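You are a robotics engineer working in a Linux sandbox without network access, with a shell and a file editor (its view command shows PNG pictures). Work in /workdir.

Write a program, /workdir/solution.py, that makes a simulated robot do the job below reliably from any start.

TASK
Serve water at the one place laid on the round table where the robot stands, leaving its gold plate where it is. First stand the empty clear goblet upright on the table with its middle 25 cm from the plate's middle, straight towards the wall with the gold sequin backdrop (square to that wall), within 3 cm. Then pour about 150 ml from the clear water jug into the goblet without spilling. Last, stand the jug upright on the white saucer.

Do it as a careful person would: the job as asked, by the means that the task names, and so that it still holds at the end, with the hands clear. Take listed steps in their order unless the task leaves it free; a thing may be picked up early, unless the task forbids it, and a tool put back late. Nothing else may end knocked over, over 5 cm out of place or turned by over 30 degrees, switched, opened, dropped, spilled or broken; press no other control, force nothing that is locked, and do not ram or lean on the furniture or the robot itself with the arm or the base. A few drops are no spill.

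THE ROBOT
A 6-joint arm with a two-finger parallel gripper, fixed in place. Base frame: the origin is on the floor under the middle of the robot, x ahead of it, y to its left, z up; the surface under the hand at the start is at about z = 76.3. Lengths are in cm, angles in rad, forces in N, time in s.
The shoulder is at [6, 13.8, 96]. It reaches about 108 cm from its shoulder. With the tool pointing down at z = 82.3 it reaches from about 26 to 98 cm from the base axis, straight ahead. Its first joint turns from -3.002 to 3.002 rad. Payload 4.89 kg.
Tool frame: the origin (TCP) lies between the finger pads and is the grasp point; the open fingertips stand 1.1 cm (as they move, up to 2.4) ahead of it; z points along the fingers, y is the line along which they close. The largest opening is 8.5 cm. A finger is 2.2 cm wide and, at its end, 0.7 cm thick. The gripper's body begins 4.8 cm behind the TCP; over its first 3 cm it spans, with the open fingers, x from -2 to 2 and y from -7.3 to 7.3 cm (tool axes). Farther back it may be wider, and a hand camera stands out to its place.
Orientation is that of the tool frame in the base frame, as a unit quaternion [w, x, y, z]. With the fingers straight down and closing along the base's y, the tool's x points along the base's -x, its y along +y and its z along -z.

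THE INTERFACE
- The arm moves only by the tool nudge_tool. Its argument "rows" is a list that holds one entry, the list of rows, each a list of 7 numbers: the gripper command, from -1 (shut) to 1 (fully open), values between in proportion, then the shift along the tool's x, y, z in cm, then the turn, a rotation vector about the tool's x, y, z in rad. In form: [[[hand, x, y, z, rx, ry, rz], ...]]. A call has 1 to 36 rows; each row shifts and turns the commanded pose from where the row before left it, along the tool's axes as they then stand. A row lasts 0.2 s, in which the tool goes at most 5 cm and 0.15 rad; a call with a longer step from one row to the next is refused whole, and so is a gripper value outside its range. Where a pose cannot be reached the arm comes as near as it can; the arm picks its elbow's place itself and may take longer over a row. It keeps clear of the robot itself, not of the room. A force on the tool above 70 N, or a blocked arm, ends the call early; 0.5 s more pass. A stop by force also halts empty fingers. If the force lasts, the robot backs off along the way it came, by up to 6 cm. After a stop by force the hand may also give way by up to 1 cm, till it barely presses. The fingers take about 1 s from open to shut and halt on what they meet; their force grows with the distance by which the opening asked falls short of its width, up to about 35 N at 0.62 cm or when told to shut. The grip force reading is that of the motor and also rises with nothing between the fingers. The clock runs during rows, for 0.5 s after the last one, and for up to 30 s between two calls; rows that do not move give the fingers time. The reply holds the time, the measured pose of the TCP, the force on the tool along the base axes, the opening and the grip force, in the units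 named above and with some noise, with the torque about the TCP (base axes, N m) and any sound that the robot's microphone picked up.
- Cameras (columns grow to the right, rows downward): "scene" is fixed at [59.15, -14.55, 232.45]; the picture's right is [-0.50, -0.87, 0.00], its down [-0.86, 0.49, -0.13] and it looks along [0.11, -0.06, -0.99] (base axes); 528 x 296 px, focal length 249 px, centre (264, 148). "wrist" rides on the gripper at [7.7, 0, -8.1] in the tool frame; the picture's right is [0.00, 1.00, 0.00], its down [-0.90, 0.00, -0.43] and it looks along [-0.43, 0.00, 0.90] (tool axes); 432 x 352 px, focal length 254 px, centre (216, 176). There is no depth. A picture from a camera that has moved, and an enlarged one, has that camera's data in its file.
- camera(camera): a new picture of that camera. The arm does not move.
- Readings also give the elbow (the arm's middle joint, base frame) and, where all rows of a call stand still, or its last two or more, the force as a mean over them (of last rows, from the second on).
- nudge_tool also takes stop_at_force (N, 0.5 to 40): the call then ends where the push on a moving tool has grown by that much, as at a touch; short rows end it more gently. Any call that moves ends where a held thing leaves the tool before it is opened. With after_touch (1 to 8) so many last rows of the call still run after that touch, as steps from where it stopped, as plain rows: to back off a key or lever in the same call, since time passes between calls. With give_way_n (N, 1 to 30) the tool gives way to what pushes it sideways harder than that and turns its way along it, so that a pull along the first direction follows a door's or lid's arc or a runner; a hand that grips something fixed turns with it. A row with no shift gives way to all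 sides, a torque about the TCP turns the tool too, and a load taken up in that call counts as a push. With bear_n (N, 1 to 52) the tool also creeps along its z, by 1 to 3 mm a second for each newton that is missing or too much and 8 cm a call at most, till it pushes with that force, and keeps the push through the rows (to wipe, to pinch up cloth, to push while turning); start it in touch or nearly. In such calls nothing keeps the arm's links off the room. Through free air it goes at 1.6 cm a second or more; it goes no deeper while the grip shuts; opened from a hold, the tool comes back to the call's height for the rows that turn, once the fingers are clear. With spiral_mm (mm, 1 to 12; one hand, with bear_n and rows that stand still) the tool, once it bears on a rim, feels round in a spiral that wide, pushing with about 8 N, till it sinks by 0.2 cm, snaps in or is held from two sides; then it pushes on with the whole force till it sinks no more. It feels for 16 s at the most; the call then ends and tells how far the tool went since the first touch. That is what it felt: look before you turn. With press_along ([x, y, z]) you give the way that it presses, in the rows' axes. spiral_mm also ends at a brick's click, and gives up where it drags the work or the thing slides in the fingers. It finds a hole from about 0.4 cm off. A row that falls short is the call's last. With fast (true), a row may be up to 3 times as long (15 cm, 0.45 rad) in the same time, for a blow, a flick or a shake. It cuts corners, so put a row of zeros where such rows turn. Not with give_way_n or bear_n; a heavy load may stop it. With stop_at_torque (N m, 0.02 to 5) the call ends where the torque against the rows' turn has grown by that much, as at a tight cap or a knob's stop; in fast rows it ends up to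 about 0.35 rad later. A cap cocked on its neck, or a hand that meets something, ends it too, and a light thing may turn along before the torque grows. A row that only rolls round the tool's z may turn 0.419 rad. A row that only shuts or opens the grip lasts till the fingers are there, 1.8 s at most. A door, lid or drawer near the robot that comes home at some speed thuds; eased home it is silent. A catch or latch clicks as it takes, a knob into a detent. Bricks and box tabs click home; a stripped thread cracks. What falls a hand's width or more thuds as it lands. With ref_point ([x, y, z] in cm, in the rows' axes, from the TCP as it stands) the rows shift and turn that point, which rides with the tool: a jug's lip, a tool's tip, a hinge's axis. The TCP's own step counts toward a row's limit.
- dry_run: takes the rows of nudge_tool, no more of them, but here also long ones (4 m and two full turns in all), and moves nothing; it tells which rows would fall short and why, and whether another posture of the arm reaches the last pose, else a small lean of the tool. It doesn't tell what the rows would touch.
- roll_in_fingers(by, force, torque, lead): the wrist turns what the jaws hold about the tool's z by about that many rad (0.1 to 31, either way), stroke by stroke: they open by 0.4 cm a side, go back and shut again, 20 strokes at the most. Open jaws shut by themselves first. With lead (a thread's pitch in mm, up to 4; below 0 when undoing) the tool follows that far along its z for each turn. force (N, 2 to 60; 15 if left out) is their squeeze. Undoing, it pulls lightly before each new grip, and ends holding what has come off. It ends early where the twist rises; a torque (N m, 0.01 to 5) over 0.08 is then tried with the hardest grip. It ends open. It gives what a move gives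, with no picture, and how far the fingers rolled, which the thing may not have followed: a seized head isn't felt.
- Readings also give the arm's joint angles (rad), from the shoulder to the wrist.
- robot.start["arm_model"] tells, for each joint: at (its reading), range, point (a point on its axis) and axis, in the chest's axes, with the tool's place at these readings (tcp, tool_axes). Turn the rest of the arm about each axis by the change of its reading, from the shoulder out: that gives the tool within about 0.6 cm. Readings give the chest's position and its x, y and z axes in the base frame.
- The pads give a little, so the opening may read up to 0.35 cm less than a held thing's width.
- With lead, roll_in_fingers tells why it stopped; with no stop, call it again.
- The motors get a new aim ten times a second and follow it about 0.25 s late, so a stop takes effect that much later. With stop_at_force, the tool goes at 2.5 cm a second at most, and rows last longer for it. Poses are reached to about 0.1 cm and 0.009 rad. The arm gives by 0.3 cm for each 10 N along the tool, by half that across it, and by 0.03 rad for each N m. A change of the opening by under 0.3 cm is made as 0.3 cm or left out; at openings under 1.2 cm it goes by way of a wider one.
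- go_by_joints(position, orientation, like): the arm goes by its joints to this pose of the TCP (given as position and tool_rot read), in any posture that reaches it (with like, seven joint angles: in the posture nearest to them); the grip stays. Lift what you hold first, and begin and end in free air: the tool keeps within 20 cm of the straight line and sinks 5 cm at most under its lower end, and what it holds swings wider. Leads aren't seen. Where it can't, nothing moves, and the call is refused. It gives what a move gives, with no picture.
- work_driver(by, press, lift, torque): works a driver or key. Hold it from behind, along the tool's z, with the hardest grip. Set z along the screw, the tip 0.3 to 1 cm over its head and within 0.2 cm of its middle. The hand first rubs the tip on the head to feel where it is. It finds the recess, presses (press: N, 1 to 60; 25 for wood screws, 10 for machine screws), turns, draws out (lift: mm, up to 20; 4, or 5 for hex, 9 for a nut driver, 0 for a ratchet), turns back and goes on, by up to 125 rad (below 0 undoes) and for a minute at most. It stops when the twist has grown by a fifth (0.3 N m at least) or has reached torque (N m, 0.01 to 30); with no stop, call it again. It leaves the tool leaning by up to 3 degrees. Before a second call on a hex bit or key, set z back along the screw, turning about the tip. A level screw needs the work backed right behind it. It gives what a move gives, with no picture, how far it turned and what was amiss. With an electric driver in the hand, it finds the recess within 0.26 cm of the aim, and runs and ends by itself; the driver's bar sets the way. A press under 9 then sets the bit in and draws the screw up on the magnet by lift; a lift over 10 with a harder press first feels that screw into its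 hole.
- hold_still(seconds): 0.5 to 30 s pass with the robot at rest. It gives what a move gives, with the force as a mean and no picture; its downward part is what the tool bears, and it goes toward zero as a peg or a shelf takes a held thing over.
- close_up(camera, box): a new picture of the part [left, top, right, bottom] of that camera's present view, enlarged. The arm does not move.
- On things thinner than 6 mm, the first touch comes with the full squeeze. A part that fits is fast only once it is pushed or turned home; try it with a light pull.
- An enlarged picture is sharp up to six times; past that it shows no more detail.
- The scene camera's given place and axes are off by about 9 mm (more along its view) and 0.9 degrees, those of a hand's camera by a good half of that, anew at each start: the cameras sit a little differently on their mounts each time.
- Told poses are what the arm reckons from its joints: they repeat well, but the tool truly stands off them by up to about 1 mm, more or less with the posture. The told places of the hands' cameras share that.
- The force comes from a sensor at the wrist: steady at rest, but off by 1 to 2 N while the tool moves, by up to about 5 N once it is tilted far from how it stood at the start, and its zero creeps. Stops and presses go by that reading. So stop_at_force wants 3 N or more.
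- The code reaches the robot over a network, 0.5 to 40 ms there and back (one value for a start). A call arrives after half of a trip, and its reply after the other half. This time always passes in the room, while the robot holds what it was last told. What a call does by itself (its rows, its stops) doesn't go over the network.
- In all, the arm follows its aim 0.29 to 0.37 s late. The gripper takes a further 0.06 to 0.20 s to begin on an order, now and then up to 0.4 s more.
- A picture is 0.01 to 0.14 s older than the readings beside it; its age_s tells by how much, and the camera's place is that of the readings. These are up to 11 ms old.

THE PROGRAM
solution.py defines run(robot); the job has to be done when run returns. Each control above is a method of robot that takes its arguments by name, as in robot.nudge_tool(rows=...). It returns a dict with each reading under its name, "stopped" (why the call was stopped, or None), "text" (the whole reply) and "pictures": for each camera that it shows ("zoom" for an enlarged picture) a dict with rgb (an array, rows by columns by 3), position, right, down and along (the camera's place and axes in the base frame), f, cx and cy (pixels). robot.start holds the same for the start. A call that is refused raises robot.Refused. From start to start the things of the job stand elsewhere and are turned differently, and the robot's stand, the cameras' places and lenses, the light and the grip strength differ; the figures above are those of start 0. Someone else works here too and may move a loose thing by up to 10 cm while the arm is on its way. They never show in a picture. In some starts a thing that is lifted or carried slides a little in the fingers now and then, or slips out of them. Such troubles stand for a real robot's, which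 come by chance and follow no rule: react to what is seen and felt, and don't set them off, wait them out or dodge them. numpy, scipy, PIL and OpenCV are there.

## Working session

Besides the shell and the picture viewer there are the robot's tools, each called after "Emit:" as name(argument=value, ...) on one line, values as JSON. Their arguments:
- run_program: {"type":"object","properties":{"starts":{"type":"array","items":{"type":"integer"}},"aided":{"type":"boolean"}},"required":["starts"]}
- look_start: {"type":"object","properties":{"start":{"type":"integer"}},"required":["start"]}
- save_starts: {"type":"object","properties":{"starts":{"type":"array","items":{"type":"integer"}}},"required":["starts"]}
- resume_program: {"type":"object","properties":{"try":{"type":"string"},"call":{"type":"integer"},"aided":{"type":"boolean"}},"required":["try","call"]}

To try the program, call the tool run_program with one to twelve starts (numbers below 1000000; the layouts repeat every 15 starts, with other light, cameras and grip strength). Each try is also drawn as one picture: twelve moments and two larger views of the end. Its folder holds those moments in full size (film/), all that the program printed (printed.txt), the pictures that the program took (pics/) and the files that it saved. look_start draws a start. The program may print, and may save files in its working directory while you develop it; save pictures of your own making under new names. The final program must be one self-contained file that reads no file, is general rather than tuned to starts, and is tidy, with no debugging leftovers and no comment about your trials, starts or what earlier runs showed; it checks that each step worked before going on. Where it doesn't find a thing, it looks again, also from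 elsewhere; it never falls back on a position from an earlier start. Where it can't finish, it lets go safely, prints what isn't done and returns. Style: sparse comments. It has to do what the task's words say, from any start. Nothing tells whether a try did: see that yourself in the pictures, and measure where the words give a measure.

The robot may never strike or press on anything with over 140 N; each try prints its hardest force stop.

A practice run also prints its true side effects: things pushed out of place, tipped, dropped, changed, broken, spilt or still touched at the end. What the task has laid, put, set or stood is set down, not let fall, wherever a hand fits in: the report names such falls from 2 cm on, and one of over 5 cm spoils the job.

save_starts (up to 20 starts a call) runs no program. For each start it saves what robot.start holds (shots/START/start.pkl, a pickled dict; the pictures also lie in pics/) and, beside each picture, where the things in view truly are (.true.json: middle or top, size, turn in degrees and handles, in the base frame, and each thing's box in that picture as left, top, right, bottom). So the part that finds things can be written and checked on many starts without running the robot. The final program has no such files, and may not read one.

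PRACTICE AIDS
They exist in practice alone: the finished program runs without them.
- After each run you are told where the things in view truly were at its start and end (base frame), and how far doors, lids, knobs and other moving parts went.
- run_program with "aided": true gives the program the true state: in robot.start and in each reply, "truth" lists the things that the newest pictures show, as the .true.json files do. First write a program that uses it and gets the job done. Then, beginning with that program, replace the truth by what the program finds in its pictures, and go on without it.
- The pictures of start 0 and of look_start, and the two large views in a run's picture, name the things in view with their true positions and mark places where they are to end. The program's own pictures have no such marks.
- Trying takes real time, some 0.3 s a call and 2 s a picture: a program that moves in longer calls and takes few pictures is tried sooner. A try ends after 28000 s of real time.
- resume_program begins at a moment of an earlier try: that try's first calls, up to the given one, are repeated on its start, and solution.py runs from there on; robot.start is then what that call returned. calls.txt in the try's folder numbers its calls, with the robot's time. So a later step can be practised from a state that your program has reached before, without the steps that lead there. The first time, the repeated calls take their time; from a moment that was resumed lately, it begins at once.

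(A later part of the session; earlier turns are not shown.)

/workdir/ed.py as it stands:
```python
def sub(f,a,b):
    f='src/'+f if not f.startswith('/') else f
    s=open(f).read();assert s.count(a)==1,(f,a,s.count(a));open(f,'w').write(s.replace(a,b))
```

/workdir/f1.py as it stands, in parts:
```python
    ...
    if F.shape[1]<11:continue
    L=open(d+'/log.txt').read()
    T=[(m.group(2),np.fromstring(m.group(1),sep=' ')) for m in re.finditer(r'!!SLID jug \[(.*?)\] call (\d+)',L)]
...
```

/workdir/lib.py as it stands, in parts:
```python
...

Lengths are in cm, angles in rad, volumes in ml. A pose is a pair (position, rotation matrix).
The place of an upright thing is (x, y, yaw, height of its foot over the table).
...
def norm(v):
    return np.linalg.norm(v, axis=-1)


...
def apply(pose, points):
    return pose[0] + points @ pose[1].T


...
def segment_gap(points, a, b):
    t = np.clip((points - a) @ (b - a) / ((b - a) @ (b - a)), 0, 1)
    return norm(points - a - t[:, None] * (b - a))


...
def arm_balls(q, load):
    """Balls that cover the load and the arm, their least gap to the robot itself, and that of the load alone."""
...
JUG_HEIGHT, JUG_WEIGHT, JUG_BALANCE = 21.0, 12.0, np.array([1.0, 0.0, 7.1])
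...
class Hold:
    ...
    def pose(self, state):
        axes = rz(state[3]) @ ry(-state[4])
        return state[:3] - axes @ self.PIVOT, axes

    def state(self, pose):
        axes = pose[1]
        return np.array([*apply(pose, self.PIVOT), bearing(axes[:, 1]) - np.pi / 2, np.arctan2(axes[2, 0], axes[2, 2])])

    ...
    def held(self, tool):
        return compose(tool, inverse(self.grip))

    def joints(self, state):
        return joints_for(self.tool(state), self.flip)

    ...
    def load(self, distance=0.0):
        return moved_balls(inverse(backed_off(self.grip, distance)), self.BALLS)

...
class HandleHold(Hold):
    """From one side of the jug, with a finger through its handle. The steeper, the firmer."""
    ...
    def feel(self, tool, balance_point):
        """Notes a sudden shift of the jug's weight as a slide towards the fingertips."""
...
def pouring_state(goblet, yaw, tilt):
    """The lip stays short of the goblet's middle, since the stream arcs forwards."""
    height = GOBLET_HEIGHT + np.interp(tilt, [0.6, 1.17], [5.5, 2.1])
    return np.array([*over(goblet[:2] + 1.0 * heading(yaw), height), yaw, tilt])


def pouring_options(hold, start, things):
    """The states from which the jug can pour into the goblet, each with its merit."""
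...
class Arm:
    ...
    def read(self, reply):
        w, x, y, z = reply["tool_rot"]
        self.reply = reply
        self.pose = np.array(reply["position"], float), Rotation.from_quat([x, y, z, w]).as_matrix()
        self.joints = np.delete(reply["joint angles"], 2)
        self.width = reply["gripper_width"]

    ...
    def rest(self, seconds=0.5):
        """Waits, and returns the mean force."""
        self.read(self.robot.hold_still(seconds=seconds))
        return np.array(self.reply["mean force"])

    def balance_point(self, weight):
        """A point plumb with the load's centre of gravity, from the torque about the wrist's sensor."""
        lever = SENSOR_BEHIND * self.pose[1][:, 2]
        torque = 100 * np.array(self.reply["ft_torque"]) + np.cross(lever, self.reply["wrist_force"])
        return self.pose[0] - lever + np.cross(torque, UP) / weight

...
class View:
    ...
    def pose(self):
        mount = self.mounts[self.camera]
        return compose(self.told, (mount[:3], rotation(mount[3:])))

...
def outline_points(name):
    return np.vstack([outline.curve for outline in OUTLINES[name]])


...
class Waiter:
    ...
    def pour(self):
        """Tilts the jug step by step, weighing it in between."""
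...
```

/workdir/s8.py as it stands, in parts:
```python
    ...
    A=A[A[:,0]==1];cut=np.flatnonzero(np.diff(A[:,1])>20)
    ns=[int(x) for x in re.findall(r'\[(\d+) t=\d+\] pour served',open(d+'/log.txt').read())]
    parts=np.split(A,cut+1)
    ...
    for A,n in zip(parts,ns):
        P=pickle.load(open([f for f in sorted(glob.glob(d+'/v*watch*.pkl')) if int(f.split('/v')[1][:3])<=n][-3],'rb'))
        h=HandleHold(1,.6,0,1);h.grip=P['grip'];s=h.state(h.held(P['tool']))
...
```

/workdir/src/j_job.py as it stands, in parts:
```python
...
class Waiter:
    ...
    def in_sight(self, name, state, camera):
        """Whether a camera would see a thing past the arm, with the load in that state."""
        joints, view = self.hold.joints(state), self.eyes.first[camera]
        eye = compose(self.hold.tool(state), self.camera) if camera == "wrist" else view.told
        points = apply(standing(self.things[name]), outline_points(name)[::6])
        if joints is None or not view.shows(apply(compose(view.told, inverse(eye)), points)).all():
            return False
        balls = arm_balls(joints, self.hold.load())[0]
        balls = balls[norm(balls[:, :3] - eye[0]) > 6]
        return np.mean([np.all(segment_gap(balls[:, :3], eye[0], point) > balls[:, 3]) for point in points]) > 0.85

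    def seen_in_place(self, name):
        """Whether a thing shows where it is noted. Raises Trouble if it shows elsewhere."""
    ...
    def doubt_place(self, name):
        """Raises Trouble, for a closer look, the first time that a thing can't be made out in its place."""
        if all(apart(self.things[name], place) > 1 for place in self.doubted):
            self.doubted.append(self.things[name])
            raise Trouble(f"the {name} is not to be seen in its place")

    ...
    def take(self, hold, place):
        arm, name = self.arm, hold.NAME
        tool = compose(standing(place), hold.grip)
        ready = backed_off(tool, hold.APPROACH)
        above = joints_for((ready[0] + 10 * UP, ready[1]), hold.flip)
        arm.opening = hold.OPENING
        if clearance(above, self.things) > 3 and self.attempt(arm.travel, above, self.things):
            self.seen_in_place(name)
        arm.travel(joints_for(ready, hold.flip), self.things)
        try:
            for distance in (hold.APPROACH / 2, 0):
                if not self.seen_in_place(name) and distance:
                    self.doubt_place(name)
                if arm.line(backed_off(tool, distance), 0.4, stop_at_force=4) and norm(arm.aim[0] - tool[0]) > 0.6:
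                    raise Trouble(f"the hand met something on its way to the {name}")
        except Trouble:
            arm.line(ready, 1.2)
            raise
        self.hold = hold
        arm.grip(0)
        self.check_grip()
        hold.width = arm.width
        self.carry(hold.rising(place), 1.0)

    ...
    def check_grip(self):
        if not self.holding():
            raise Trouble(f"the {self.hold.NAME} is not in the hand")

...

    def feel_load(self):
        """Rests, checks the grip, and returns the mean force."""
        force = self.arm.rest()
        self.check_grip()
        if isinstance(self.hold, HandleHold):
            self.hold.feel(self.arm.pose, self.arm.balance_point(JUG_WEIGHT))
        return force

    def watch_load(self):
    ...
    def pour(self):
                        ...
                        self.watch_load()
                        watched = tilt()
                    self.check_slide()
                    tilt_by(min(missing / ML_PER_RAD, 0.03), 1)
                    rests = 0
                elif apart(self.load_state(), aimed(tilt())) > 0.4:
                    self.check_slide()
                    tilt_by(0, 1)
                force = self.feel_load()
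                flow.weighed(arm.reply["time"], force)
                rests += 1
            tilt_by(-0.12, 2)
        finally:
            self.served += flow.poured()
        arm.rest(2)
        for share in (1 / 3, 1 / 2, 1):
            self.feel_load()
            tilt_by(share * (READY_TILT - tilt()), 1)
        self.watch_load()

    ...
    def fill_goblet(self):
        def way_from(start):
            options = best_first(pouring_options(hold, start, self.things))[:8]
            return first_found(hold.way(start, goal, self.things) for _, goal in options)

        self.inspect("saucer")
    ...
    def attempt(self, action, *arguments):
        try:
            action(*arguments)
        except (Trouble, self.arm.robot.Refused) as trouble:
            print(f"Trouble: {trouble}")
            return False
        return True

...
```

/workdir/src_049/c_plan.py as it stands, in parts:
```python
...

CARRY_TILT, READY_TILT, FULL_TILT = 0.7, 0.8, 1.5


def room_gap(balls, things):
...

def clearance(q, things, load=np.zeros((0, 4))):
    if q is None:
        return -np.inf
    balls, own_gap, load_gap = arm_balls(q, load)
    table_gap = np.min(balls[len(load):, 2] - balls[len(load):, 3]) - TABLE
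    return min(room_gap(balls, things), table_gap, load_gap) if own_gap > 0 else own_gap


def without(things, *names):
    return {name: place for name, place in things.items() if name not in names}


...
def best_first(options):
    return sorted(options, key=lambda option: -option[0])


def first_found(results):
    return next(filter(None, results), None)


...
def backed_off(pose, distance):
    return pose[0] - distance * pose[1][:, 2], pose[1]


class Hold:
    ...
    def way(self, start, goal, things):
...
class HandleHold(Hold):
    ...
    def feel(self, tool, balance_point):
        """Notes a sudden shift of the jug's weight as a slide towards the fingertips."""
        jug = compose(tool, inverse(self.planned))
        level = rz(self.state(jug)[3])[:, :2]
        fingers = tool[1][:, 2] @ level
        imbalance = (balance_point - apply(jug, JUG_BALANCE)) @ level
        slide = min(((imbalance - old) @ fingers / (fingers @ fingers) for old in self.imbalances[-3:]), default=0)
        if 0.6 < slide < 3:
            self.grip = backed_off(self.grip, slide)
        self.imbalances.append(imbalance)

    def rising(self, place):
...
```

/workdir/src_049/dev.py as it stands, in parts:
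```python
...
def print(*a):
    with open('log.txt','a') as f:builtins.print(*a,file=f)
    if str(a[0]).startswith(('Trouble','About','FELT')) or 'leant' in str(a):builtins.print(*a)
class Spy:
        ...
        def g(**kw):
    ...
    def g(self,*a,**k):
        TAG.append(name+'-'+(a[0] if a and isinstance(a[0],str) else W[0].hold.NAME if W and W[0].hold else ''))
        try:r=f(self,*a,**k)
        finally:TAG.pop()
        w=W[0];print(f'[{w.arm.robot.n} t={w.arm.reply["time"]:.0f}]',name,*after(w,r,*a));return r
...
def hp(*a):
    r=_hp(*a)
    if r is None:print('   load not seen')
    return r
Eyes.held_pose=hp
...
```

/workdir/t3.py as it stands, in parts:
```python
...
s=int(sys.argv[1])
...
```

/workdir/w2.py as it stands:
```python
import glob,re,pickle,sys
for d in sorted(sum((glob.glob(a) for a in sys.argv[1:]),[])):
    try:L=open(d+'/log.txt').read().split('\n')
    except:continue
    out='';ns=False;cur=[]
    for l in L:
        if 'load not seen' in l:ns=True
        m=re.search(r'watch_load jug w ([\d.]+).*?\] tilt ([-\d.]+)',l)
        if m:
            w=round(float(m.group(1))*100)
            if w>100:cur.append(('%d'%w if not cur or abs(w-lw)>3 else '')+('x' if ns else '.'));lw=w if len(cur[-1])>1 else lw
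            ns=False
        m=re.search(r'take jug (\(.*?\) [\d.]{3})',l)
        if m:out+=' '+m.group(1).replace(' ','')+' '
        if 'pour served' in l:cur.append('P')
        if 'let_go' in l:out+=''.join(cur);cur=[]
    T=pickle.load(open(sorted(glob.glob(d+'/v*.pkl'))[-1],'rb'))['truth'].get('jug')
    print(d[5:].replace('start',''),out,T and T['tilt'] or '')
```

```bash
cd /workdir && cat > f2.py <<'E'
import glob,re,pickle,sys
from lib import *
np.set_printoptions(precision=2,suppress=True,linewidth=250)
def vis(hold,state,eye):
    q=hold.joints(state)
    if q is None:return np.nan
    balls=arm_balls(q,np.zeros((0,4)))[0];pts=apply(hold.pose(state),outline_points('jug')[::6])
    return np.mean([np.all(segment_gap(balls[:,:3],eye,p)>balls[:,3]) for p in pts])
for d in sorted(sum((glob.glob(a) for a in sys.argv[1:]),[]),key=lambda d:int(d.split('start')[1])%15):
    L=open(d+'/log.txt').read();fs=sorted(glob.glob(d+'/v*watch*.pkl'))
    for m in re.finditer(r'\[(\d+) t=\d+\] pour served',L):
        c=[f for f in fs if int(f.split('/v')[1][:3])<=int(m.group(1))];P=pickle.load(open(c[-2],'rb'))
        un='not seen\n[%d '%int(c[-2].split('/v')[1][:3]) in L
        t=re.findall(r'take jug \((-?1), (\d)\) ([\d.]+) (-?1)',L[:m.start()])[-1]
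        h=HandleHold(int(t[0]),float(t[2]),np.pi*(t[1]=='3'),int(t[3]));h.grip=P['grip'];s=h.state(h.held(P['tool']));eye=np.array(P['position']);T=P['things']
        o=pouring_options(h,s,T)
        best=max(m for m,g in o)
        print(d[5:].replace('start',''),int(d.split('start')[1])%15,t[0],t[2],'UNSEEN' if un else 'seen  ',round(vis(h,s,eye),2),'|',' '.join('%.1f:%d%s'%(g[3]-s[3],10*vis(h,pouring_state(T['goblet'],g[3],1.15),eye),'' if m+.4*abs(g[3]-s[3])>2 else '-') for m,g in o[::2]))
E
python3 f2.py 'runs/04[67]_*' runs/050_start4
```

```text
047_90 0 1 0.6 seen   1.0 | 4.7:1 -0.4:10 -0.2:10 -0.0:10 0.2:10
046_15 0 1 0.6 seen   1.0 | 4.7:10 -0.4:10 -0.2:10 -0.0:10 0.2:10
047_91 1 -1 0.9 UNSEEN 0.12 | -0.1:0- 0.1:1 0.3:3 0.5:3 -5.3:5 -5.1:6 -4.9:7 -4.7:8 -4.5:10 -4.3:10-
046_2011 1 -1 0.9 UNSEEN 0.0 | -0.2:0- -0.0:0 0.2:0 0.4:0 -5.5:4 -5.3:5 -5.1:5 -4.9:6 -4.7:6 -4.5:7-
047_92 2 1 0.8 seen   1.0 | 1.9:10-
047_93 3 1 0.8 seen   1.0 | -1.3:10 -1.1:10 0.2:10 0.4:10 0.6:10-
046_3 3 1 0.8 seen   1.0 | -1.2:0 0.1:10 0.3:10 0.5:10 0.7:10-
047_94 4 -1 0.6 seen   1.0 | -0.4:8- -0.2:10 -0.0:10 0.2:10 0.4:10 0.8:10 1.0:10 1.2:10
046_4 4 -1 0.6 UNSEEN 0.81 | -0.6:4- -0.4:5- -0.2:6 -0.0:10 0.2:10 0.4:10 0.6:10 0.8:10 1.0:10
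050_4 4 -1 0.6 UNSEEN 0.56 | -0.2:3- -0.0:4 0.2:6 -5.3:10 -4.9:10-
047_95 5 -1 0.8 seen   0.88 | -0.5:5- -0.3:6 -0.1:8 0.1:10
046_5 5 -1 0.8 UNSEEN 0.75 | -0.5:5- -0.3:6 -0.1:7 0.4:10
046_20 5 -1 0.6 UNSEEN 1.0 | -0.2:10- -0.0:10 0.2:10 -5.5:10
047_96 6 -1 0.6 UNSEEN 0.56 | -0.3:4- -0.1:5 0.1:6
047_97 7 -1 0.9 seen   0.75 | -0.2:6- -0.0:7 0.2:8 0.4:10 0.6:10 0.8:10 1.0:10 1.2:10
047_98 8 1 0.6 seen   1.0 | 4.7:10 -0.4:10 -0.2:10 -0.0:10 0.2:10 0.4:10-
046_8 8 1 0.6 seen   1.0 | -1.9:0- -1.7:0 -0.5:10 -0.3:10 -0.1:10 0.1:10 0.3:10-
046_23 8 1 0.6 seen   1.0 | -1.8:0- -1.6:6 -0.4:10 -0.2:10 -0.0:10 0.2:10 0.4:10-
047_99 9 1 0.6 seen   1.0 | 5.0:0 5.2:0 0.2:10
047_100 10 1 0.8 seen   0.81 | -0.1:10-
047_101 11 -1 0.8 UNSEEN 0.62 | -0.4:5- -0.2:5 -0.0:6
046_11 11 -1 0.8 UNSEEN 0.31 | -0.4:0- -0.2:2 -0.0:4
046_42 12 1 0.8 seen   1.0 | -1.1:0- 0.1:10 0.3:10- 0.5:10-
046_12 12 1 0.8 seen   1.0 | -0.0:10 0.2:10- 0.4:10-
046_29 14 1 0.6 seen   1.0 | 4.9:0 5.1:0 -0.0:10 0.2:10
```

```bash
cd /workdir && cp -r src src_050 && python3 - <<'E'
from ed import sub
sub('j_job.py','''        if clearance(above, self.things) > 3 and self.attempt(arm.travel, above, self.things):
            self.seen_in_place(name)
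''','''        if clearance(above, self.things) > 3 and self.attempt(arm.travel, above, self.things):
            if not self.seen_in_place(name):
                self.doubt_place(name)
''')
sub('c_plan.py','''def without(things, *names):
''','''def share_in_sight(points, eye, balls):
    return np.mean([np.all(segment_gap(balls[:, :3], eye, point) > balls[:, 3]) for point in points])


def without(things, *names):
''')
sub('j_job.py','''        balls = balls[norm(balls[:, :3] - eye[0]) > 6]
        return np.mean([np.all(segment_gap(balls[:, :3], eye[0], point) > balls[:, 3]) for point in points]) > 0.85
''','''        return share_in_sight(points, eye[0], balls[norm(balls[:, :3] - eye[0]) > 6]) > 0.85

    def rim_in_sight(self, yaw):
        """The share of the jug's rim that the scene camera would see past the arm, pouring at that yaw."""
        state = pouring_state(self.things["goblet"], yaw, (READY_TILT + FULL_TILT) / 2)
        balls = arm_balls(self.hold.joints(state), NO_LOAD)[0] + [0, 0, 0, 1.5]
        rim = apply(self.hold.pose(state), outline_points("jug")[::6])
        return share_in_sight(rim, self.eyes.first["scene"].told[0], balls)
''')
sub('c_plan.py','''def clearance(q, things, load=np.zeros((0, 4))):''','''def clearance(q, things, load=NO_LOAD):''')
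sub('c_plan.py','''CARRY_TILT, READY_TILT, FULL_TILT = 0.7, 0.8, 1.5
''','''CARRY_TILT, READY_TILT, FULL_TILT = 0.7, 0.8, 1.5
NO_LOAD = np.zeros((0, 4))
''')
sub('j_job.py','''            options = best_first(pouring_options(hold, start, self.things))[:8]
            return first_found(hold.way(start, goal, self.things) for _, goal in options)
''','''            options = best_first((merit + self.rim_in_sight(goal[3]), goal)
                                 for merit, goal in pouring_options(hold, start, self.things))
            return first_found(hold.way(start, goal, self.things) for _, goal in options[:8])
''')
E
sh mk.sh; python3 unused.py; python3 -c "
import numpy as np;print(np.linspace(1.5,.8,5)[2]-(.8+1.5)/2)"
```

```text
unused {'_', 'run'} undefined set()
self undefined set()
[] 1565
0.0
```

Emit:
run_program(starts=[4,19,34,6,21,5,20,1,7,11,2,13], aided=true)

```text
start 4: the program ran to its end; ended at 389 s after 318 calls; force stops 0; side effects: none; picture: runs/051_start4/film.png
truly, at the start (base frame, cm): goblet middle [48.0, -77.0, 83.7], turned 180.0 degrees; front round table top [45.0, -105.0, 76.3], turned 180.0 degrees; water jug middle [76.1, -56.3, 86.8], turned 3.0 degrees; saucer top [55.8, -39.9, 76.9], turned 71.0 degrees
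truly, at the end (base frame, cm): goblet middle [27.8, -76.5, 83.7], turned -173.0 degrees; front round table top [45.0, -105.0, 76.3], turned 180.0 degrees; water jug middle [57.8, -39.2, 88.1], turned 17.0 degrees
truly, parts that move: flat-topped stand chandelier turns from -35 (shut) to 35 (open) degrees: 0 at the start, 0 to 0 on the way, 0 at the end
About 152 ml served.

start 19: the program ran to its end; ended at 378 s after 304 calls; force stops 0; side effects: none; picture: runs/051_start19/film.png
truly, at the start (base frame, cm): goblet middle [48.0, -77.0, 83.7], turned 180.0 degrees; front round table top [45.0, -105.0, 76.3], turned 180.0 degrees; water jug middle [76.1, -56.3, 86.8], turned 3.0 degrees; saucer top [55.8, -39.9, 76.9], turned 71.0 degrees; charger plate middle [27.5, -50.8, 77.2], turned -180.0 degrees; fork middle [0.2, -61.4, 77.1], turned -33.0 degrees
truly, at the end (base frame, cm): goblet middle [27.8, -75.9, 83.7], turned 179.0 degrees; front round table top [45.0, -105.0, 76.3], turned 180.0 degrees; water jug middle [56.0, -37.6, 88.1], turned 83.0 degrees; charger plate middle [27.5, -50.8, 77.2], turned -180.0 degrees; fork middle [0.2, -61.4, 77.1], turned -33.0 degrees
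About 144 ml served.

start 34: the program ran to its end; ended at 375 s after 299 calls; force stops 0; side effects: none; picture: runs/051_start34/film.png
truly, at the start (base frame, cm): goblet middle [48.0, -77.0, 83.7], turned 180.0 degrees; front round table top [45.0, -105.0, 76.3], turned 180.0 degrees; water jug middle [76.1, -56.3, 86.8], turned 3.0 degrees; saucer top [55.8, -39.9, 76.9], turned 71.0 degrees; charger plate middle [27.5, -50.8, 77.2], turned -180.0 degrees
truly, at the end (base frame, cm): goblet middle [27.5, -76.0, 83.7], turned 179.0 degrees; front round table top [45.0, -105.0, 76.3], turned 180.0 degrees; water jug middle [58.1, -38.9, 88.1], turned 22.0 degrees; charger plate middle [27.5, -50.8, 77.2], turned -180.0 degrees
truly, parts that move: flat-topped stand chandelier turns from -35 (shut) to 35 (open) degrees: 0 at the start, 0 to 0 on the way, 0 at the end
FELT 0.77 call 258 tilt 0.74
About 156 ml served.

start 6: the program ran to its end; ended at 379 s after 302 calls; force stops 0; side effects: none; picture: runs/051_start6/film.png
truly, at the start (base frame, cm): goblet middle [43.0, -72.0, 83.7], turned 180.0 degrees; front round table top [40.0, -100.0, 76.3], turned 180.0 degrees; water jug middle [69.5, -47.6, 86.8], turned 7.0 degrees; saucer top [50.4, -31.5, 76.9], turned -94.0 degrees; charger plate middle [22.5, -45.8, 77.2], turned -180.0 degrees
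truly, at the end (base frame, cm): goblet middle [22.2, -71.0, 83.7], turned 170.0 degrees; front round table top [40.0, -100.0, 76.3], turned 180.0 degrees; water jug middle [52.3, -29.9, 88.1], turned 33.0 degrees; charger plate middle [22.5, -45.8, 77.2], turned -180.0 degrees
truly, parts that move: flat-topped stand chandelier turns from -35 (shut) to 35 (open) degrees: 0 at the start, 0 to 0 on the way, 0 at the end
About 157 ml served.

start 21: the program ran to its end; ended at 412 s after 321 calls; force stops 0; side effects: none; picture: runs/051_start21/film.png
truly, at the start (base frame, cm): goblet middle [43.0, -72.0, 83.7], turned 180.0 degrees; front round table top [40.0, -100.0, 76.3], turned 180.0 degrees; water jug middle [69.5, -47.6, 86.8], turned 7.0 degrees; saucer top [50.4, -31.5, 76.9], turned -94.0 degrees
truly, at the end (base frame, cm): goblet middle [22.8, -70.8, 83.7], turned 173.0 degrees; front round table top [40.0, -100.0, 76.3], turned 180.0 degrees; water jug middle [52.4, -30.3, 88.1], turned 27.0 degrees
truly, parts that move: flat-topped stand chandelier turns from -35 (shut) to 35 (open) degrees: 0 at the start, 0 to 0 on the way, 0 at the end
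FELT 0.66 call 172 tilt 1.02
FELT 0.9 call 222 tilt 1.2
About 153 ml served.

start 5: the program ran to its end; ended at 380 s after 294 calls; force stops 0; side effects: none; picture: runs/051_start5/film.png
truly, at the start (base frame, cm): goblet middle [43.0, -72.0, 83.7], turned 180.0 degrees; front round table top [40.0, -100.0, 76.3], turned 180.0 degrees; water jug middle [68.7, -49.4, 86.8], turned 104.0 degrees; saucer top [50.5, -34.1, 76.9], turned -95.0 degrees
truly, at the end (base frame, cm): goblet middle [22.8, -70.9, 83.7], turned 173.0 degrees; front round table top [40.0, -100.0, 76.3], turned 180.0 degrees; water jug middle [52.6, -33.0, 88.0], turned 27.0 degrees
truly, parts that move: flat-topped stand chandelier turns from -35 (shut) to 35 (open) degrees: 0 at the start, 0 to 0 on the way, 0 at the end
About 155 ml served.

start 20: the program ran to its end; ended at 466 s after 361 calls; force stops 0; side effects: none; picture: runs/051_start20/film.png
truly, at the start (base frame, cm): goblet middle [43.0, -72.0, 83.7], turned 180.0 degrees; front round table top [40.0, -100.0, 76.3], turned 180.0 degrees; water jug middle [68.7, -49.4, 86.8], turned 104.0 degrees; saucer top [50.5, -34.1, 76.9], turned -95.0 degrees
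truly, at the end (base frame, cm): goblet middle [22.7, -70.9, 83.7], turned 174.0 degrees; front round table top [40.0, -100.0, 76.3], turned 180.0 degrees; water jug middle [52.5, -33.0, 88.1], turned 22.0 degrees
truly, parts that move: flat-topped stand chandelier turns from -35 (shut) to 35 (open) degrees: 0 at the start, 0 to 0 on the way, 0 at the end
Trouble: the goblet is not to be seen in its place
About 146 ml served.

start 1: the program ran to its end; ended at 380 s after 308 calls; force stops 0; side effects: none; picture: runs/051_start1/film.png
truly, at the start (base frame, cm): goblet middle [77.8, -17.0, 83.7], turned -135.0 degrees; front round table top [95.5, -38.9, 76.3], turned -135.0 degrees; water jug middle [81.2, 15.3, 86.8], turned 38.0 degrees; saucer top [58.0, 12.7, 76.9], turned -135.0 degrees; charger plate middle [42.4, -9.0, 77.2], turned -135.0 degrees; flat-topped centrepiece stand middle [93.3, -38.6, 133.3], turned -97.0 degrees
truly, at the end (base frame, cm): goblet middle [60.4, -26.5, 83.7], turned -135.0 degrees; front round table top [95.5, -38.9, 76.3], turned -135.0 degrees; water jug middle [58.6, 15.3, 88.1], turned 75.0 degrees; charger plate middle [42.4, -9.0, 77.2], turned -135.0 degrees; flat-topped centrepiece stand middle [93.3, -38.6, 133.3], turned -97.0 degrees
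truly, parts that move: flat-topped stand chandelier turns from -35 (shut) to 35 (open) degrees: 0 at the start, 0 to 0 on the way, 0 at the end
FELT 0.96 call 278 tilt 0.68
About 153 ml served.

start 7: the program ran to its end; ended at 378 s after 297 calls; force stops 0; side effects: none; picture: runs/051_start7/film.png
truly, at the start (base frame, cm): goblet middle [43.0, -77.0, 83.7], turned 180.0 degrees; front round table top [40.0, -105.0, 76.3], turned 180.0 degrees; water jug middle [51.5, -52.7, 86.8], turned -24.0 degrees; saucer top [72.1, -46.0, 76.9], turned 86.0 degrees; fork middle [-4.8, -61.4, 77.1], turned -33.0 degrees
truly, at the end (base frame, cm): goblet middle [22.4, -76.0, 83.7], turned 172.0 degrees; front round table top [40.0, -105.0, 76.3], turned 180.0 degrees; water jug middle [74.2, -44.8, 88.1], turned 29.0 degrees; fork middle [-4.8, -61.4, 77.1], turned -33.0 degrees; charger plate middle [22.5, -50.8, 77.2], turned -180.0 degrees
truly, parts that move: flat-topped stand chandelier turns from -35 (shut) to 35 (open) degrees: 0 at the start, 0 to 0 on the way, 0 at the end
About 163 ml served.

start 11: the program ran to its end; ended at 393 s after 308 calls; force stops 0; side effects: none; picture: runs/051_start11/film.png
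truly, at the start (base frame, cm): goblet middle [38.0, -77.0, 83.7], turned 180.0 degrees; front round table top [35.0, -105.0, 76.3], turned 180.0 degrees; water jug middle [60.0, -55.3, 86.8], turned 92.0 degrees; saucer top [44.7, -45.9, 76.9], turned 1.0 degrees
truly, at the end (base frame, cm): goblet middle [18.0, -75.8, 83.7], turned 166.0 degrees; front round table top [35.0, -105.0, 76.3], turned 180.0 degrees; water jug middle [47.0, -45.0, 88.1], turned 20.0 degrees
truly, parts that move: flat-topped stand chandelier turns from -35 (shut) to 35 (open) degrees: 0 at the start, 0 to 0 on the way, 0 at the end
About 139 ml served.

start 2: the program ran to its end; ended at 397 s after 303 calls; force stops 0; side effects: none; picture: runs/051_start2/film.png
truly, at the start (base frame, cm): goblet middle [43.0, -72.0, 83.7], turned 180.0 degrees; front round table top [40.0, -100.0, 76.3], turned 180.0 degrees; water jug middle [51.4, -51.9, 86.8], turned 178.0 degrees; saucer top [60.1, -34.1, 76.9], turned -2.0 degrees; charger plate middle [22.5, -45.8, 77.2], turned 180.0 degrees
truly, at the end (base frame, cm): goblet middle [22.6, -70.9, 83.7], turned 156.0 degrees; front round table top [40.0, -100.0, 76.3], turned 180.0 degrees; water jug middle [57.6, -34.4, 88.1], turned -173.0 degrees; saucer top [60.1, -34.1, 76.9], turned -1.0 degrees; charger plate middle [22.5, -45.8, 77.2], turned 180.0 degrees
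truly, parts that move: flat-topped stand chandelier turns from -35 (shut) to 35 (open) degrees: 0 at the start, 0 to 0 on the way, 0 at the end
About 134 ml served.

start 13: the program ran to its end; ended at 397 s after 314 calls; force stops 0; side effects: none; picture: runs/051_start13/film.png
truly, at the start (base frame, cm): goblet middle [77.8, -17.0, 83.7], turned -135.0 degrees; front round table top [95.5, -38.9, 76.3], turned -135.0 degrees; water jug middle [81.6, 3.2, 86.8], turned -45.0 degrees; saucer top [62.7, 19.4, 76.9], turned -58.0 degrees
truly, at the end (base frame, cm): goblet middle [62.6, -30.5, 83.7], turned -135.0 degrees; front round table top [95.5, -38.9, 76.3], turned -135.0 degrees; water jug middle [61.1, 17.8, 88.1], turned -130.0 degrees; saucer top [62.8, 19.6, 76.9], turned -60.0 degrees
truly, parts that move: flat-topped stand chandelier turns from -35 (shut) to 35 (open) degrees: 0 at the start, 0 to 0 on the way, 0 at the end
FELT 0.84 call 73 tilt 0.7
About 145 ml served.
```

```bash
cd /workdir && python3 w2.py 'runs/051_*' | cut -c1-170; python3 w5.py 'runs/051_start*'; grep -n "MOVED\|False False" runs/051_*/log.txt | cut -c1-120; grep -v follow runs/051_start21/log.txt | sed -n '/take jug/,$p' | cut -c1-190 | head -30
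```

```text
051_1  (-1,0)0.9 143........P.. 2
051_11  (-1,3)0.8 143..xxxxxPx.. 1
051_13  (1,3)0.6 148.....144...P.. 2
051_19  (-1,3)0.6 151....xx140.P... 1
051_2  (1,3)0.8 140........P.. 1
051_20  (-1,3)0.8 144..xx. (-1,3)0.8 144..xxxxxPxxx 3
051_21  (-1,0)0.6 152...144xxx.P... 1
051_34  (-1,0)0.6 145.......P.. 2
051_4  (-1,0)0.6 163..xx155xx148.Px152x. 2
051_5  (-1,3)0.8 149.143..xxx.P.x. 
051_6  (-1,3)0.6 154.....144...P154.. 5
051_7  (-1,3)0.9 150.143.......P.. 2
051_start1 seen   [0.1 0.3 0.1] 72
051_start11 unseen [0.1 0.3 0.2] 71
051_start13 seen   [ 0.1 -0.   0.2] 71
051_start19 unseen [ 0.1 -0.1  0.3] 70
051_start2 seen   [-0.1 -0.   0.2] 72
051_start20 unseen [ 0.1 -0.1  0.2] 71
051_start21 unseen [-0.8 -0.4  1.4] 69
051_start34 seen   [ 0.3 -0.1  0.1] 63
051_start4 unseen [-0.3 -0.5  0.9] 67
051_start5 unseen [-0.1 -0.6  0.1] 71
051_start6 seen   [-0.1 -0.5  0.5] 69
051_start7 seen   [0.4 0.1 0. ] 72
runs/051_start1/log.txt:74:[281 t=327] seen_in_place saucer False False [0.12 0.08 0.  ]
runs/051_start11/log.txt:34:[80 t=117] seen_in_place goblet False False [ 0.02 -0.01  0.  ]
runs/051_start2/log.txt:72:[273 t=332] seen_in_place saucer False False [ 0.01 -0.04  0.  ]
runs/051_start20/log.txt:34:[80 t=118] seen_in_place goblet False False [-0.03  0.09  0.  ]
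runs/051_start21/log.txt:34:[83 t=120] seen_in_place goblet False False [-0.03  0.04  0.  ]
runs/051_start34/log.txt:73:[268 t=312] seen_in_place saucer False False [-0.05  0.03  0.  ]
runs/051_start7/log.txt:72:[270 t=319] seen_in_place saucer False False [-0.07 -0.1   0.  ]
[71 t=111] take jug (-1, 0) 0.6 1 1.52
[74 t=116] watch_load jug w 1.52 F [-2.0, -1.71, -14.08] slide [-0.11 -0.01 -0.17] [-0.3  4.3] tilt 44.9 roll -0.5 ERR [-0.19  0.06 -0.18] tilt 45 45 yaw 2
[76 t=116] seen_in_place goblet True True [-0.03  0.04  0.  ]
[76 t=116] clear_view goblet scene True
[78 t=116] seen_in_place goblet True True [-0.03  0.04  0.  ]
[81 t=120] watch_load jug w 1.52 F [-2.01, -2.04, -14.61] slide [-0.13 -0.01 -0.14] [-0.3  4.2] tilt 45.3 roll -0.4 ERR [-0.2   0.06 -0.21] tilt 45 45 yaw 2
[83 t=120] seen_in_place goblet False False [-0.03  0.04  0.  ]
   load not seen
[132 t=172] watch_load jug w 1.44 F [-1.45, -1.85, -13.89] slide [-0.13 -0.01 -0.14] [-0.4  4.2] tilt 53.7 roll 0.1 ERR [-0.17  0.79 -0.3 ] tilt 54 52 yaw -7
FELT 0.66 call 172 tilt 1.02
   load not seen
[174 t=216] watch_load jug w 1.41 F [-1.88, -2.21, -14.5] slide [-0.13 -0.01  0.52] [-0.6  4.2] tilt 62.6 roll -0.1 ERR [ 0.18  0.32 -0.6 ] tilt 63 61 yaw -9
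   load not seen
[216 t=260] watch_load jug w 1.41 F [-1.85, -2.72, -14.61] slide [-0.13 -0.01  0.52] [-0.7  4.2] tilt 71.1 roll 0.1 ERR [ 0.3   0.31 -0.62] tilt 71 69 yaw -12
FELT 0.9 call 222 tilt 1.2
[274 t=328] watch_load jug w 1.44 F [-2.06, -1.58, -13.01] slide [0.13 0.03 0.43] [2.2 2.6] tilt 44.1 roll -2.0 ERR [-0.3  -0.21 -0.28] tilt 44 44 yaw -4
[274 t=328] pour served 153 max tilt 81.4
[277 t=334] watch_load jug w 1.44 F [-2.4, -2.62, -12.94] slide [0.05 0.02 0.21] [2.9 2.8] tilt 41.5 roll -0.2 ERR [-0.33 -0.17 -0.24] tilt 42 41 yaw -1
[279 t=334] seen_in_place saucer True True [0.02 0.08 0.  ]
[282 t=338] watch_load jug w 1.44 F [-2.09, -2.75, -13.14] slide [0.04 0.02 0.19] [3.  2.8] tilt 40.1 roll -0.2 ERR [-0.21 -0.16 -0.23] tilt 40 40 yaw 0
[282 t=338] clear_view saucer scene True
[284 t=338] seen_in_place saucer True True [0.02 0.08 0.  ]
[287 t=341] watch_load jug w 1.44 F [-2.11, -2.7, -12.68] slide [0.01 0.01 0.19] [3.2 2.9] tilt 39.8 roll 0.4 ERR [-0.27 -0.08 -0.22] tilt 40 39 yaw 0
[289 t=341] seen_in_place saucer True True [0.02 0.08 0.  ]
!!SLID jug [-0.34 -0.21  0.01] call 290 w 1.63 tilt 4
   stop@ 293 stopped in row 5: the force on the tool changed by as much as was asked; the commanded pose now lies on the row's line, as far along as the tool got [-2.7, -2.4, -9.7] 1.48
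[295 t=357] let_go
[299 t=360] inspect jug [ 50.02 -31.49   0.47   1.2 ] err [-0.42 -0.19 -0.09]
[303 t=365] inspect plate [ 22.48 -45.71   0.     0.  ] err [ 22.48 -45.71   0.     0.  ]
[307 t=370] inspect goblet [ 22.72 -70.82   0.     0.  ] err [-0.08 -0.02  0.  ]
```

```bash
cd /workdir && python3 -c "
import numpy as np
np.set_printoptions(precision=2,suppress=True,linewidth=200)
F=np.load('runs/051_start21/feel.npy');P=np.load('runs/051_start21/pour.npy')
for r in F:
    if 162<r[0]<180 or 212<r[0]<232:
        p=P[np.abs(P[:,1]-r[1]).argmin()];print(int(r[0]),r[1],np.degrees(r[2]).round(1),r[3:5],(r[3:5]@r[5:7]/(r[5:7]@r[5:7])).round(2),r[8],p[4:7],p[-2:].round())
"
```

```text
163 205.5 56.7 [ 0.53 -1.05] 1.32 1.41 [ -2.21  -2.65 -14.27] [0. 0.]
164 206.6 56.7 [ 0.51 -1.22] 1.48 1.41 [ -1.99  -2.72 -14.43] [0. 0.]
166 209.1 58.5 [ 0.56 -1.27] 1.55 1.41 [ -1.67  -2.31 -14.49] [1. 2.]
167 210.1 58.5 [ 0.55 -1.23] 1.51 1.41 [ -1.72  -2.3  -14.36] [24. 24.]
168 211.2 58.5 [ 0.52 -1.44] 1.7 1.41 [ -1.8   -2.36 -14.43] [8. 5.]
169 212.2 58.5 [ 0.61 -1.24] 1.55 1.41 [ -1.85  -2.35 -14.4 ] [7. 3.]
170 213.3 58.5 [ 0.62 -1.28] 1.59 1.41 [ -1.86  -2.31 -14.4 ] [3. 1.]
171 214.3 58.5 [ 0.58 -1.29] 1.58 1.41 [ -1.87  -2.32 -14.5 ] [1. 0.]
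172 215.3 58.5 [ 1.17 -1.68] 2.24 1.41 [ -1.93  -2.29 -14.54] [0. 0.]
173 216.4 58.5 [ 0.55 -1.27] 1.55 1.41 [ -1.93  -2.29 -14.54] [0. 0.]
176 218.9 60.1 [ 0.35 -1.37] 1.55 1.41 [ -1.97  -1.9  -14.56] [1. 1.]
177 219.9 60.1 [ 0.46 -1.31] 1.53 1.41 [ -2.    -1.9  -14.55] [0. 0.]
178 221.0 60.1 [ 0.49 -1.46] 1.7 1.41 [ -2.03  -1.9  -14.59] [0. 0.]
179 222.0 60.1 [ 0.41 -1.29] 1.49 1.41 [ -2.01  -1.99 -14.61] [0. 0.]
213 258.4 66.9 [ 0.36 -1.32] 1.46 1.41 [ -1.84  -2.71 -14.62] [0. 0.]
214 259.5 66.9 [ 0.39 -1.37] 1.52 1.41 [ -1.83  -2.7  -14.6 ] [0. 0.]
215 260.5 66.9 [ 0.37 -1.43] 1.57 1.41 [ -1.83  -2.7  -14.6 ] [0. 0.]
218 263.0 68.7 [ 0.48 -1.27] 1.45 1.41 [ -2.07  -2.62 -14.7 ] [1. 2.]
219 264.1 68.6 [ 0.5  -1.17] 1.37 1.41 [ -2.09  -2.62 -14.7 ] [0. 0.]
220 265.1 68.6 [ 0.41 -1.19] 1.34 1.41 [ -2.15  -2.6  -14.69] [0. 0.]
221 266.1 68.7 [ 0.42 -1.17] 1.33 1.41 [ -2.1   -2.61 -14.71] [0. 0.]
222 267.2 68.6 [ 0.91 -1.86] 2.24 1.41 [ -2.13  -2.56 -14.72] [0. 0.]
224 269.5 68.7 [ 0.32 -1.3 ] 1.4 1.41 [ -1.98  -2.63 -14.97] [0. 0.]
225 270.6 68.7 [ 0.36 -1.52] 1.63 1.41 [ -1.99  -2.61 -14.95] [0. 0.]
227 272.9 70.4 [ 0.38 -1.34] 1.46 1.41 [ -2.21  -3.03 -14.5 ] [1. 2.]
228 273.9 70.4 [ 0.32 -1.4 ] 1.49 1.41 [ -2.22  -3.03 -14.49] [0. 0.]
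229 275.0 70.4 [ 0.3  -1.24] 1.33 1.41 [ -2.17  -3.04 -14.43] [3. 2.]
230 276.0 70.4 [ 0.3  -1.27] 1.35 1.41 [ -2.1   -3.04 -14.43] [4. 2.]
231 277.1 70.4 [ 0.4  -1.51] 1.63 1.41 [ -2.16  -2.99 -14.44] [2. 1.]
```

```bash
cd /workdir && cp -r src src_051 && python3 - <<'E'
from ed import sub
sub('c_plan.py','''        """Notes a sudden shift of the jug's weight as a slide towards the fingertips."""''','''        """Notes a sudden shift of the jug's weight that lasts for two readings as a slide towards the fingertips."""''')
sub('c_plan.py','''        imbalance = (balance_point - apply(jug, JUG_BALANCE)) @ level
        slide = min(((imbalance - old) @ fingers / (fingers @ fingers) for old in self.imbalances[-3:]), default=0)
        if 0.6 < slide < 3:
            self.grip = backed_off(self.grip, slide)
        self.imbalances.append(imbalance)
''','''        self.imbalances.append((balance_point - apply(jug, JUG_BALANCE)) @ level)
        shifts = np.array(self.imbalances[-5:]) @ fingers / (fingers @ fingers)
        slide = min(shifts[-2:]) - max(shifts[:-2], default=np.inf)
        if 0.6 < slide < 3:
            self.grip = backed_off(self.grip, slide)
''')
sub('j_job.py','''    def feel_load(self):
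        """Rests, checks the grip, and returns the mean force."""
        force = self.arm.rest()
        self.check_grip()
        if isinstance(self.hold, HandleHold):
            self.hold.feel(self.arm.pose, self.arm.balance_point(JUG_WEIGHT))
        return force
''','''    def feel_load(self, readings=2):
        """Rests, checks the grip, and returns the mean force."""
        for _ in range(readings):
            force = self.arm.rest()
            self.check_grip()
            if isinstance(self.hold, HandleHold):
                self.hold.feel(self.arm.pose, self.arm.balance_point(JUG_WEIGHT))
        return force
''')
sub('j_job.py','''                force = self.feel_load()
''','''                force = self.feel_load(readings=1)
''')
sub('j_job.py','''        arm.rest(2)
''','''        arm.rest(1)
''')
E
sh mk.sh; python3 unused.py
cat > f1.py <<'E'
import numpy as np,glob,re
for d in sorted(glob.glob('runs/04[3-9]_*')+glob.glob('runs/05*')):
    try:F=np.load(d+'/feel.npy')
    except:continue
    if F.shape[1]<11:continue
    H=[];out=[]
    for r in F:
        if np.isnan(r[7]):H=[]
        f=r[5:7];H.append(r[3:5]);s=np.array(H[-5:])@f/(f@f);x=min(s[-2:])-max(s[:-2],default=np.inf)
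        if .4<x<3:out.append(f'{int(r[0])}{"P" if r[10] else ""}:{x:.2f}')
    L=open(d+'/log.txt').read()
    T=[(m.group(2),np.fromstring(m.group(1),sep=' ')) for m in re.finditer(r'!!SLID jug \[(.*?)\] call (\d+)',L)]
    T=' '.join(f'{c}:{v[2]:.1f}' for c,v in T if v[2]>.45)
    if out or T:print(d[5:],'TRUE',T,'| felt',*out)
E
python3 f1.py
```

```text
unused {'run', '_'} undefined set()
self undefined set()
[] 1566
046_start12 TRUE 67:0.9 68:0.8 | felt 74:1.51
046_start20 TRUE 371:0.7 | felt
046_start3 TRUE 248:0.6 | felt
046_start42 TRUE 67:1.8 68:0.6 88:0.5 331:0.5 | felt 74:2.61
046_start5 TRUE  | felt 73P:0.43
048_start1 TRUE  | felt 378:0.65 383:0.56
049_start10 TRUE 121:0.6 | felt
049_start2 TRUE  | felt 176:0.49
049_start28 TRUE  | felt 180:0.56
049_start3 TRUE  | felt 203:0.53
050_start13 TRUE  | felt 151:0.98
050_start2 TRUE  | felt 187:0.75
050_start28 TRUE  | felt 146:1.07 197:0.93
050_start4 TRUE 128:0.5 178:0.6 | felt
050_start6 TRUE 175:0.9 | felt
051_start1 TRUE  | felt 270P:0.40
051_start13 TRUE  | felt 78:0.82
051_start34 TRUE  | felt 265:0.69
051_start5 TRUE  | felt 83P:0.57
051_start7 TRUE  | felt 255P:0.45
```

Emit:
run_program(starts=[42,12,2011,21,3,8,9,10,14,0], aided=true)

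```text
start 42: the program ran to its end; ended at 422 s after 320 calls; force stops 0; side effects: none; picture: runs/052_start42/film.png
truly, at the start (base frame, cm): goblet middle [77.8, -17.0, 83.7], turned -135.0 degrees; front round table top [95.5, -38.9, 76.3], turned -135.0 degrees; water jug middle [80.2, 17.8, 86.8], turned -33.0 degrees; saucer top [55.6, 14.5, 76.9], turned 123.0 degrees
truly, at the end (base frame, cm): goblet middle [62.8, -30.4, 83.7], turned -136.0 degrees; front round table top [95.5, -38.9, 76.3], turned -135.0 degrees; water jug middle [54.6, 12.4, 88.1], turned -111.0 degrees
truly, parts that move: flat-topped stand chandelier turns from -35 (shut) to 35 (open) degrees: 0 at the start, 0 to 0 on the way, 0 at the end
About 149 ml served.

start 12: the program ran to its end; ended at 404 s after 324 calls; force stops 0; side effects: none; picture: runs/052_start12/film.png
truly, at the start (base frame, cm): goblet middle [77.8, -17.0, 83.7], turned -135.0 degrees; front round table top [95.5, -38.9, 76.3], turned -135.0 degrees; water jug middle [80.2, 17.8, 86.8], turned -33.0 degrees; saucer top [55.6, 14.5, 76.9], turned 123.0 degrees; saucer middle [55.6, 14.5, 77.3], turned 123.0 degrees
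truly, at the end (base frame, cm): goblet middle [63.1, -30.4, 83.7], turned -133.0 degrees; front round table top [95.5, -38.9, 76.3], turned -135.0 degrees; water jug middle [54.3, 12.8, 88.1], turned -125.0 degrees; saucer middle [55.8, 14.7, 77.3], turned 123.0 degrees
truly, parts that move: flat-topped stand chandelier turns from -35 (shut) to 35 (open) degrees: 0 at the start, 0 to 0 on the way, 0 at the end
About 161 ml served.

start 2011: the program ran to its end; ended at 380 s after 313 calls; force stops 0; side effects: none; picture: runs/052_start2011/film.png
truly, at the start (base frame, cm): goblet middle [77.8, -17.0, 83.7], turned -135.0 degrees; front round table top [95.5, -38.9, 76.3], turned -135.0 degrees; water jug middle [81.2, 15.3, 86.8], turned 38.0 degrees; saucer top [58.0, 12.7, 76.9], turned -135.0 degrees
truly, at the end (base frame, cm): goblet middle [60.4, -26.6, 83.7], turned -135.0 degrees; front round table top [95.5, -38.9, 76.3], turned -135.0 degrees; water jug middle [60.1, 13.4, 88.1], turned 21.0 degrees
truly, parts that move: flat-topped stand chandelier turns from -35 (shut) to 35 (open) degrees: 0 at the start, 0 to 0 on the way, 0 at the end
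About 152 ml served.

start 21: the program ran to its end; ended at 415 s after 331 calls; force stops 0; side effects: none; picture: runs/052_start21/film.png
truly, at the start (base frame, cm): goblet middle [43.0, -72.0, 83.7], turned 180.0 degrees; front round table top [40.0, -100.0, 76.3], turned 180.0 degrees; water jug middle [69.5, -47.6, 86.8], turned 7.0 degrees; saucer top [50.4, -31.5, 76.9], turned -94.0 degrees
truly, at the end (base frame, cm): goblet middle [22.3, -71.1, 83.7], turned 169.0 degrees; front round table top [40.0, -100.0, 76.3], turned 180.0 degrees; water jug middle [52.0, -29.7, 88.1], turned 53.0 degrees
truly, parts that move: flat-topped stand chandelier turns from -35 (shut) to 35 (open) degrees: 0 at the start, 0 to 0 on the way, 0 at the end
About 143 ml served.

start 3: the program ran to its end; ended at 390 s after 302 calls; force stops 0; side effects: none; picture: runs/052_start3/film.png
truly, at the start (base frame, cm): goblet middle [48.0, -77.0, 83.7], turned 180.0 degrees; front round table top [45.0, -105.0, 76.3], turned 180.0 degrees; water jug middle [63.9, -58.0, 86.8], turned -171.0 degrees; saucer top [64.0, -40.7, 76.9], turned -88.0 degrees
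truly, at the end (base frame, cm): goblet middle [29.2, -72.9, 83.7], turned -169.0 degrees; front round table top [45.0, -105.0, 76.3], turned 180.0 degrees; water jug middle [61.7, -41.5, 88.1], turned -160.0 degrees
truly, parts that move: flat-topped stand chandelier turns from -35 (shut) to 35 (open) degrees: 0 at the start, 0 to 0 on the way, 0 at the end
About 139 ml served.

start 8: the program ran to its end; ended at 890 s after 677 calls; force stops 0; side effects: none; picture: runs/052_start8/film.png
truly, at the start (base frame, cm): goblet middle [77.8, -17.0, 83.7], turned -135.0 degrees; front round table top [95.5, -38.9, 76.3], turned -135.0 degrees; water jug middle [81.6, 3.3, 86.8], turned -45.0 degrees; saucer top [67.5, 21.6, 76.9], turned -128.0 degrees; charger plate middle [43.5, -8.7, 77.2], turned -135.0 degrees
truly, at the end (base frame, cm): goblet middle [61.5, -26.0, 83.7], turned -135.0 degrees; front round table top [95.5, -38.9, 76.3], turned -135.0 degrees; water jug middle [65.9, 20.3, 88.1], turned -123.0 degrees; charger plate middle [43.5, -8.7, 77.2], turned -135.0 degrees
truly, parts that move: flat-topped stand chandelier turns from -35 (shut) to 35 (open) degrees: 0 at the start, 0 to 0 on the way, 0 at the end
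Trouble: there is too little water in the goblet
Trouble: the saucer has been moved
Trouble: the saucer has been moved
About 162 ml served.

start 9: the program ran to its end; ended at 404 s after 330 calls; force stops 0; side effects: none; picture: runs/052_start9/film.png
truly, at the start (base frame, cm): goblet middle [48.0, -77.0, 83.7], turned 180.0 degrees; front round table top [45.0, -105.0, 76.3], turned 180.0 degrees; water jug middle [65.0, -65.4, 86.8], turned -90.0 degrees; saucer top [66.6, -42.4, 76.9], turned -127.0 degrees
truly, at the end (base frame, cm): goblet middle [37.6, -71.5, 83.7], turned 175.0 degrees; front round table top [45.0, -105.0, 76.3], turned 180.0 degrees; water jug middle [65.7, -44.6, 88.1], turned -111.0 degrees
truly, parts that move: flat-topped stand chandelier turns from -35 (shut) to 35 (open) degrees: 0 at the start, 0 to 0 on the way, 0 at the end
About 141 ml served.

start 10: the program ran to its end; ended at 344 s after 289 calls; force stops 0; side effects: none; picture: runs/052_start10/film.png
truly, at the start (base frame, cm): goblet middle [43.0, -72.0, 83.7], turned 180.0 degrees; front round table top [40.0, -100.0, 76.3], turned 180.0 degrees; water jug middle [60.0, -60.4, 86.8], turned -90.0 degrees; saucer top [63.4, -36.4, 76.9], turned 72.0 degrees; charger plate middle [34.5, -43.0, 77.2], turned -180.0 degrees; saucer middle [63.4, -36.4, 77.3], turned 72.0 degrees
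truly, at the end (base frame, cm): goblet middle [34.9, -68.8, 83.7], turned -168.0 degrees; front round table top [40.0, -100.0, 76.3], turned 180.0 degrees; water jug middle [62.6, -38.6, 88.1], turned -108.0 degrees; charger plate middle [34.5, -43.0, 77.2], turned -180.0 degrees; saucer middle [63.4, -36.2, 77.3], turned 72.0 degrees
truly, parts that move: flat-topped stand chandelier turns from -35 (shut) to 35 (open) degrees: 0 at the start, 0 to 0 on the way, 0 at the end
About 145 ml served.

start 14: the program ran to its end; ended at 393 s after 320 calls; force stops 0; side effects: none; picture: runs/052_start14/film.png
truly, at the start (base frame, cm): goblet middle [48.0, -72.0, 83.7], turned 180.0 degrees; front round table top [45.0, -100.0, 76.3], turned 180.0 degrees; water jug middle [65.0, -60.4, 86.8], turned -90.0 degrees; saucer top [65.6, -36.9, 76.9], turned 91.0 degrees; saucer middle [65.6, -36.9, 77.3], turned 91.0 degrees
truly, at the end (base frame, cm): goblet middle [34.8, -67.2, 83.7], turned 180.0 degrees; front round table top [45.0, -100.0, 76.3], turned 180.0 degrees; water jug middle [64.4, -39.2, 88.2], turned -114.0 degrees; saucer middle [65.5, -36.8, 77.3], turned 88.0 degrees
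truly, parts that move: flat-topped stand chandelier turns from -35 (shut) to 35 (open) degrees: 0 at the start, 0 to 0 on the way, 0 at the end
About 153 ml served.

start 0: the program ran to its end; ended at 376 s after 296 calls; force stops 0; side effects: none; picture: runs/052_start0/film.png
truly, at the start (base frame, cm): goblet middle [74.3, -20.5, 83.7], turned -135.0 degrees; front round table top [91.9, -42.4, 76.3], turned -135.0 degrees; water jug middle [78.1, -0.3, 86.8], turned -45.0 degrees; saucer top [54.9, 13.9, 76.9], turned 41.0 degrees; saucer middle [54.9, 13.9, 77.3], turned 41.0 degrees
truly, at the end (base frame, cm): goblet middle [58.7, -26.7, 83.7], turned -135.0 degrees; front round table top [91.9, -42.4, 76.3], turned -135.0 degrees; water jug middle [55.5, 11.4, 88.1], turned -77.0 degrees; saucer middle [54.9, 13.9, 77.3], turned 40.0 degrees
truly, parts that move: flat-topped stand chandelier turns from -35 (shut) to 35 (open) degrees: 0 at the start, 0 to 0 on the way, 0 at the end
About 145 ml served.
```

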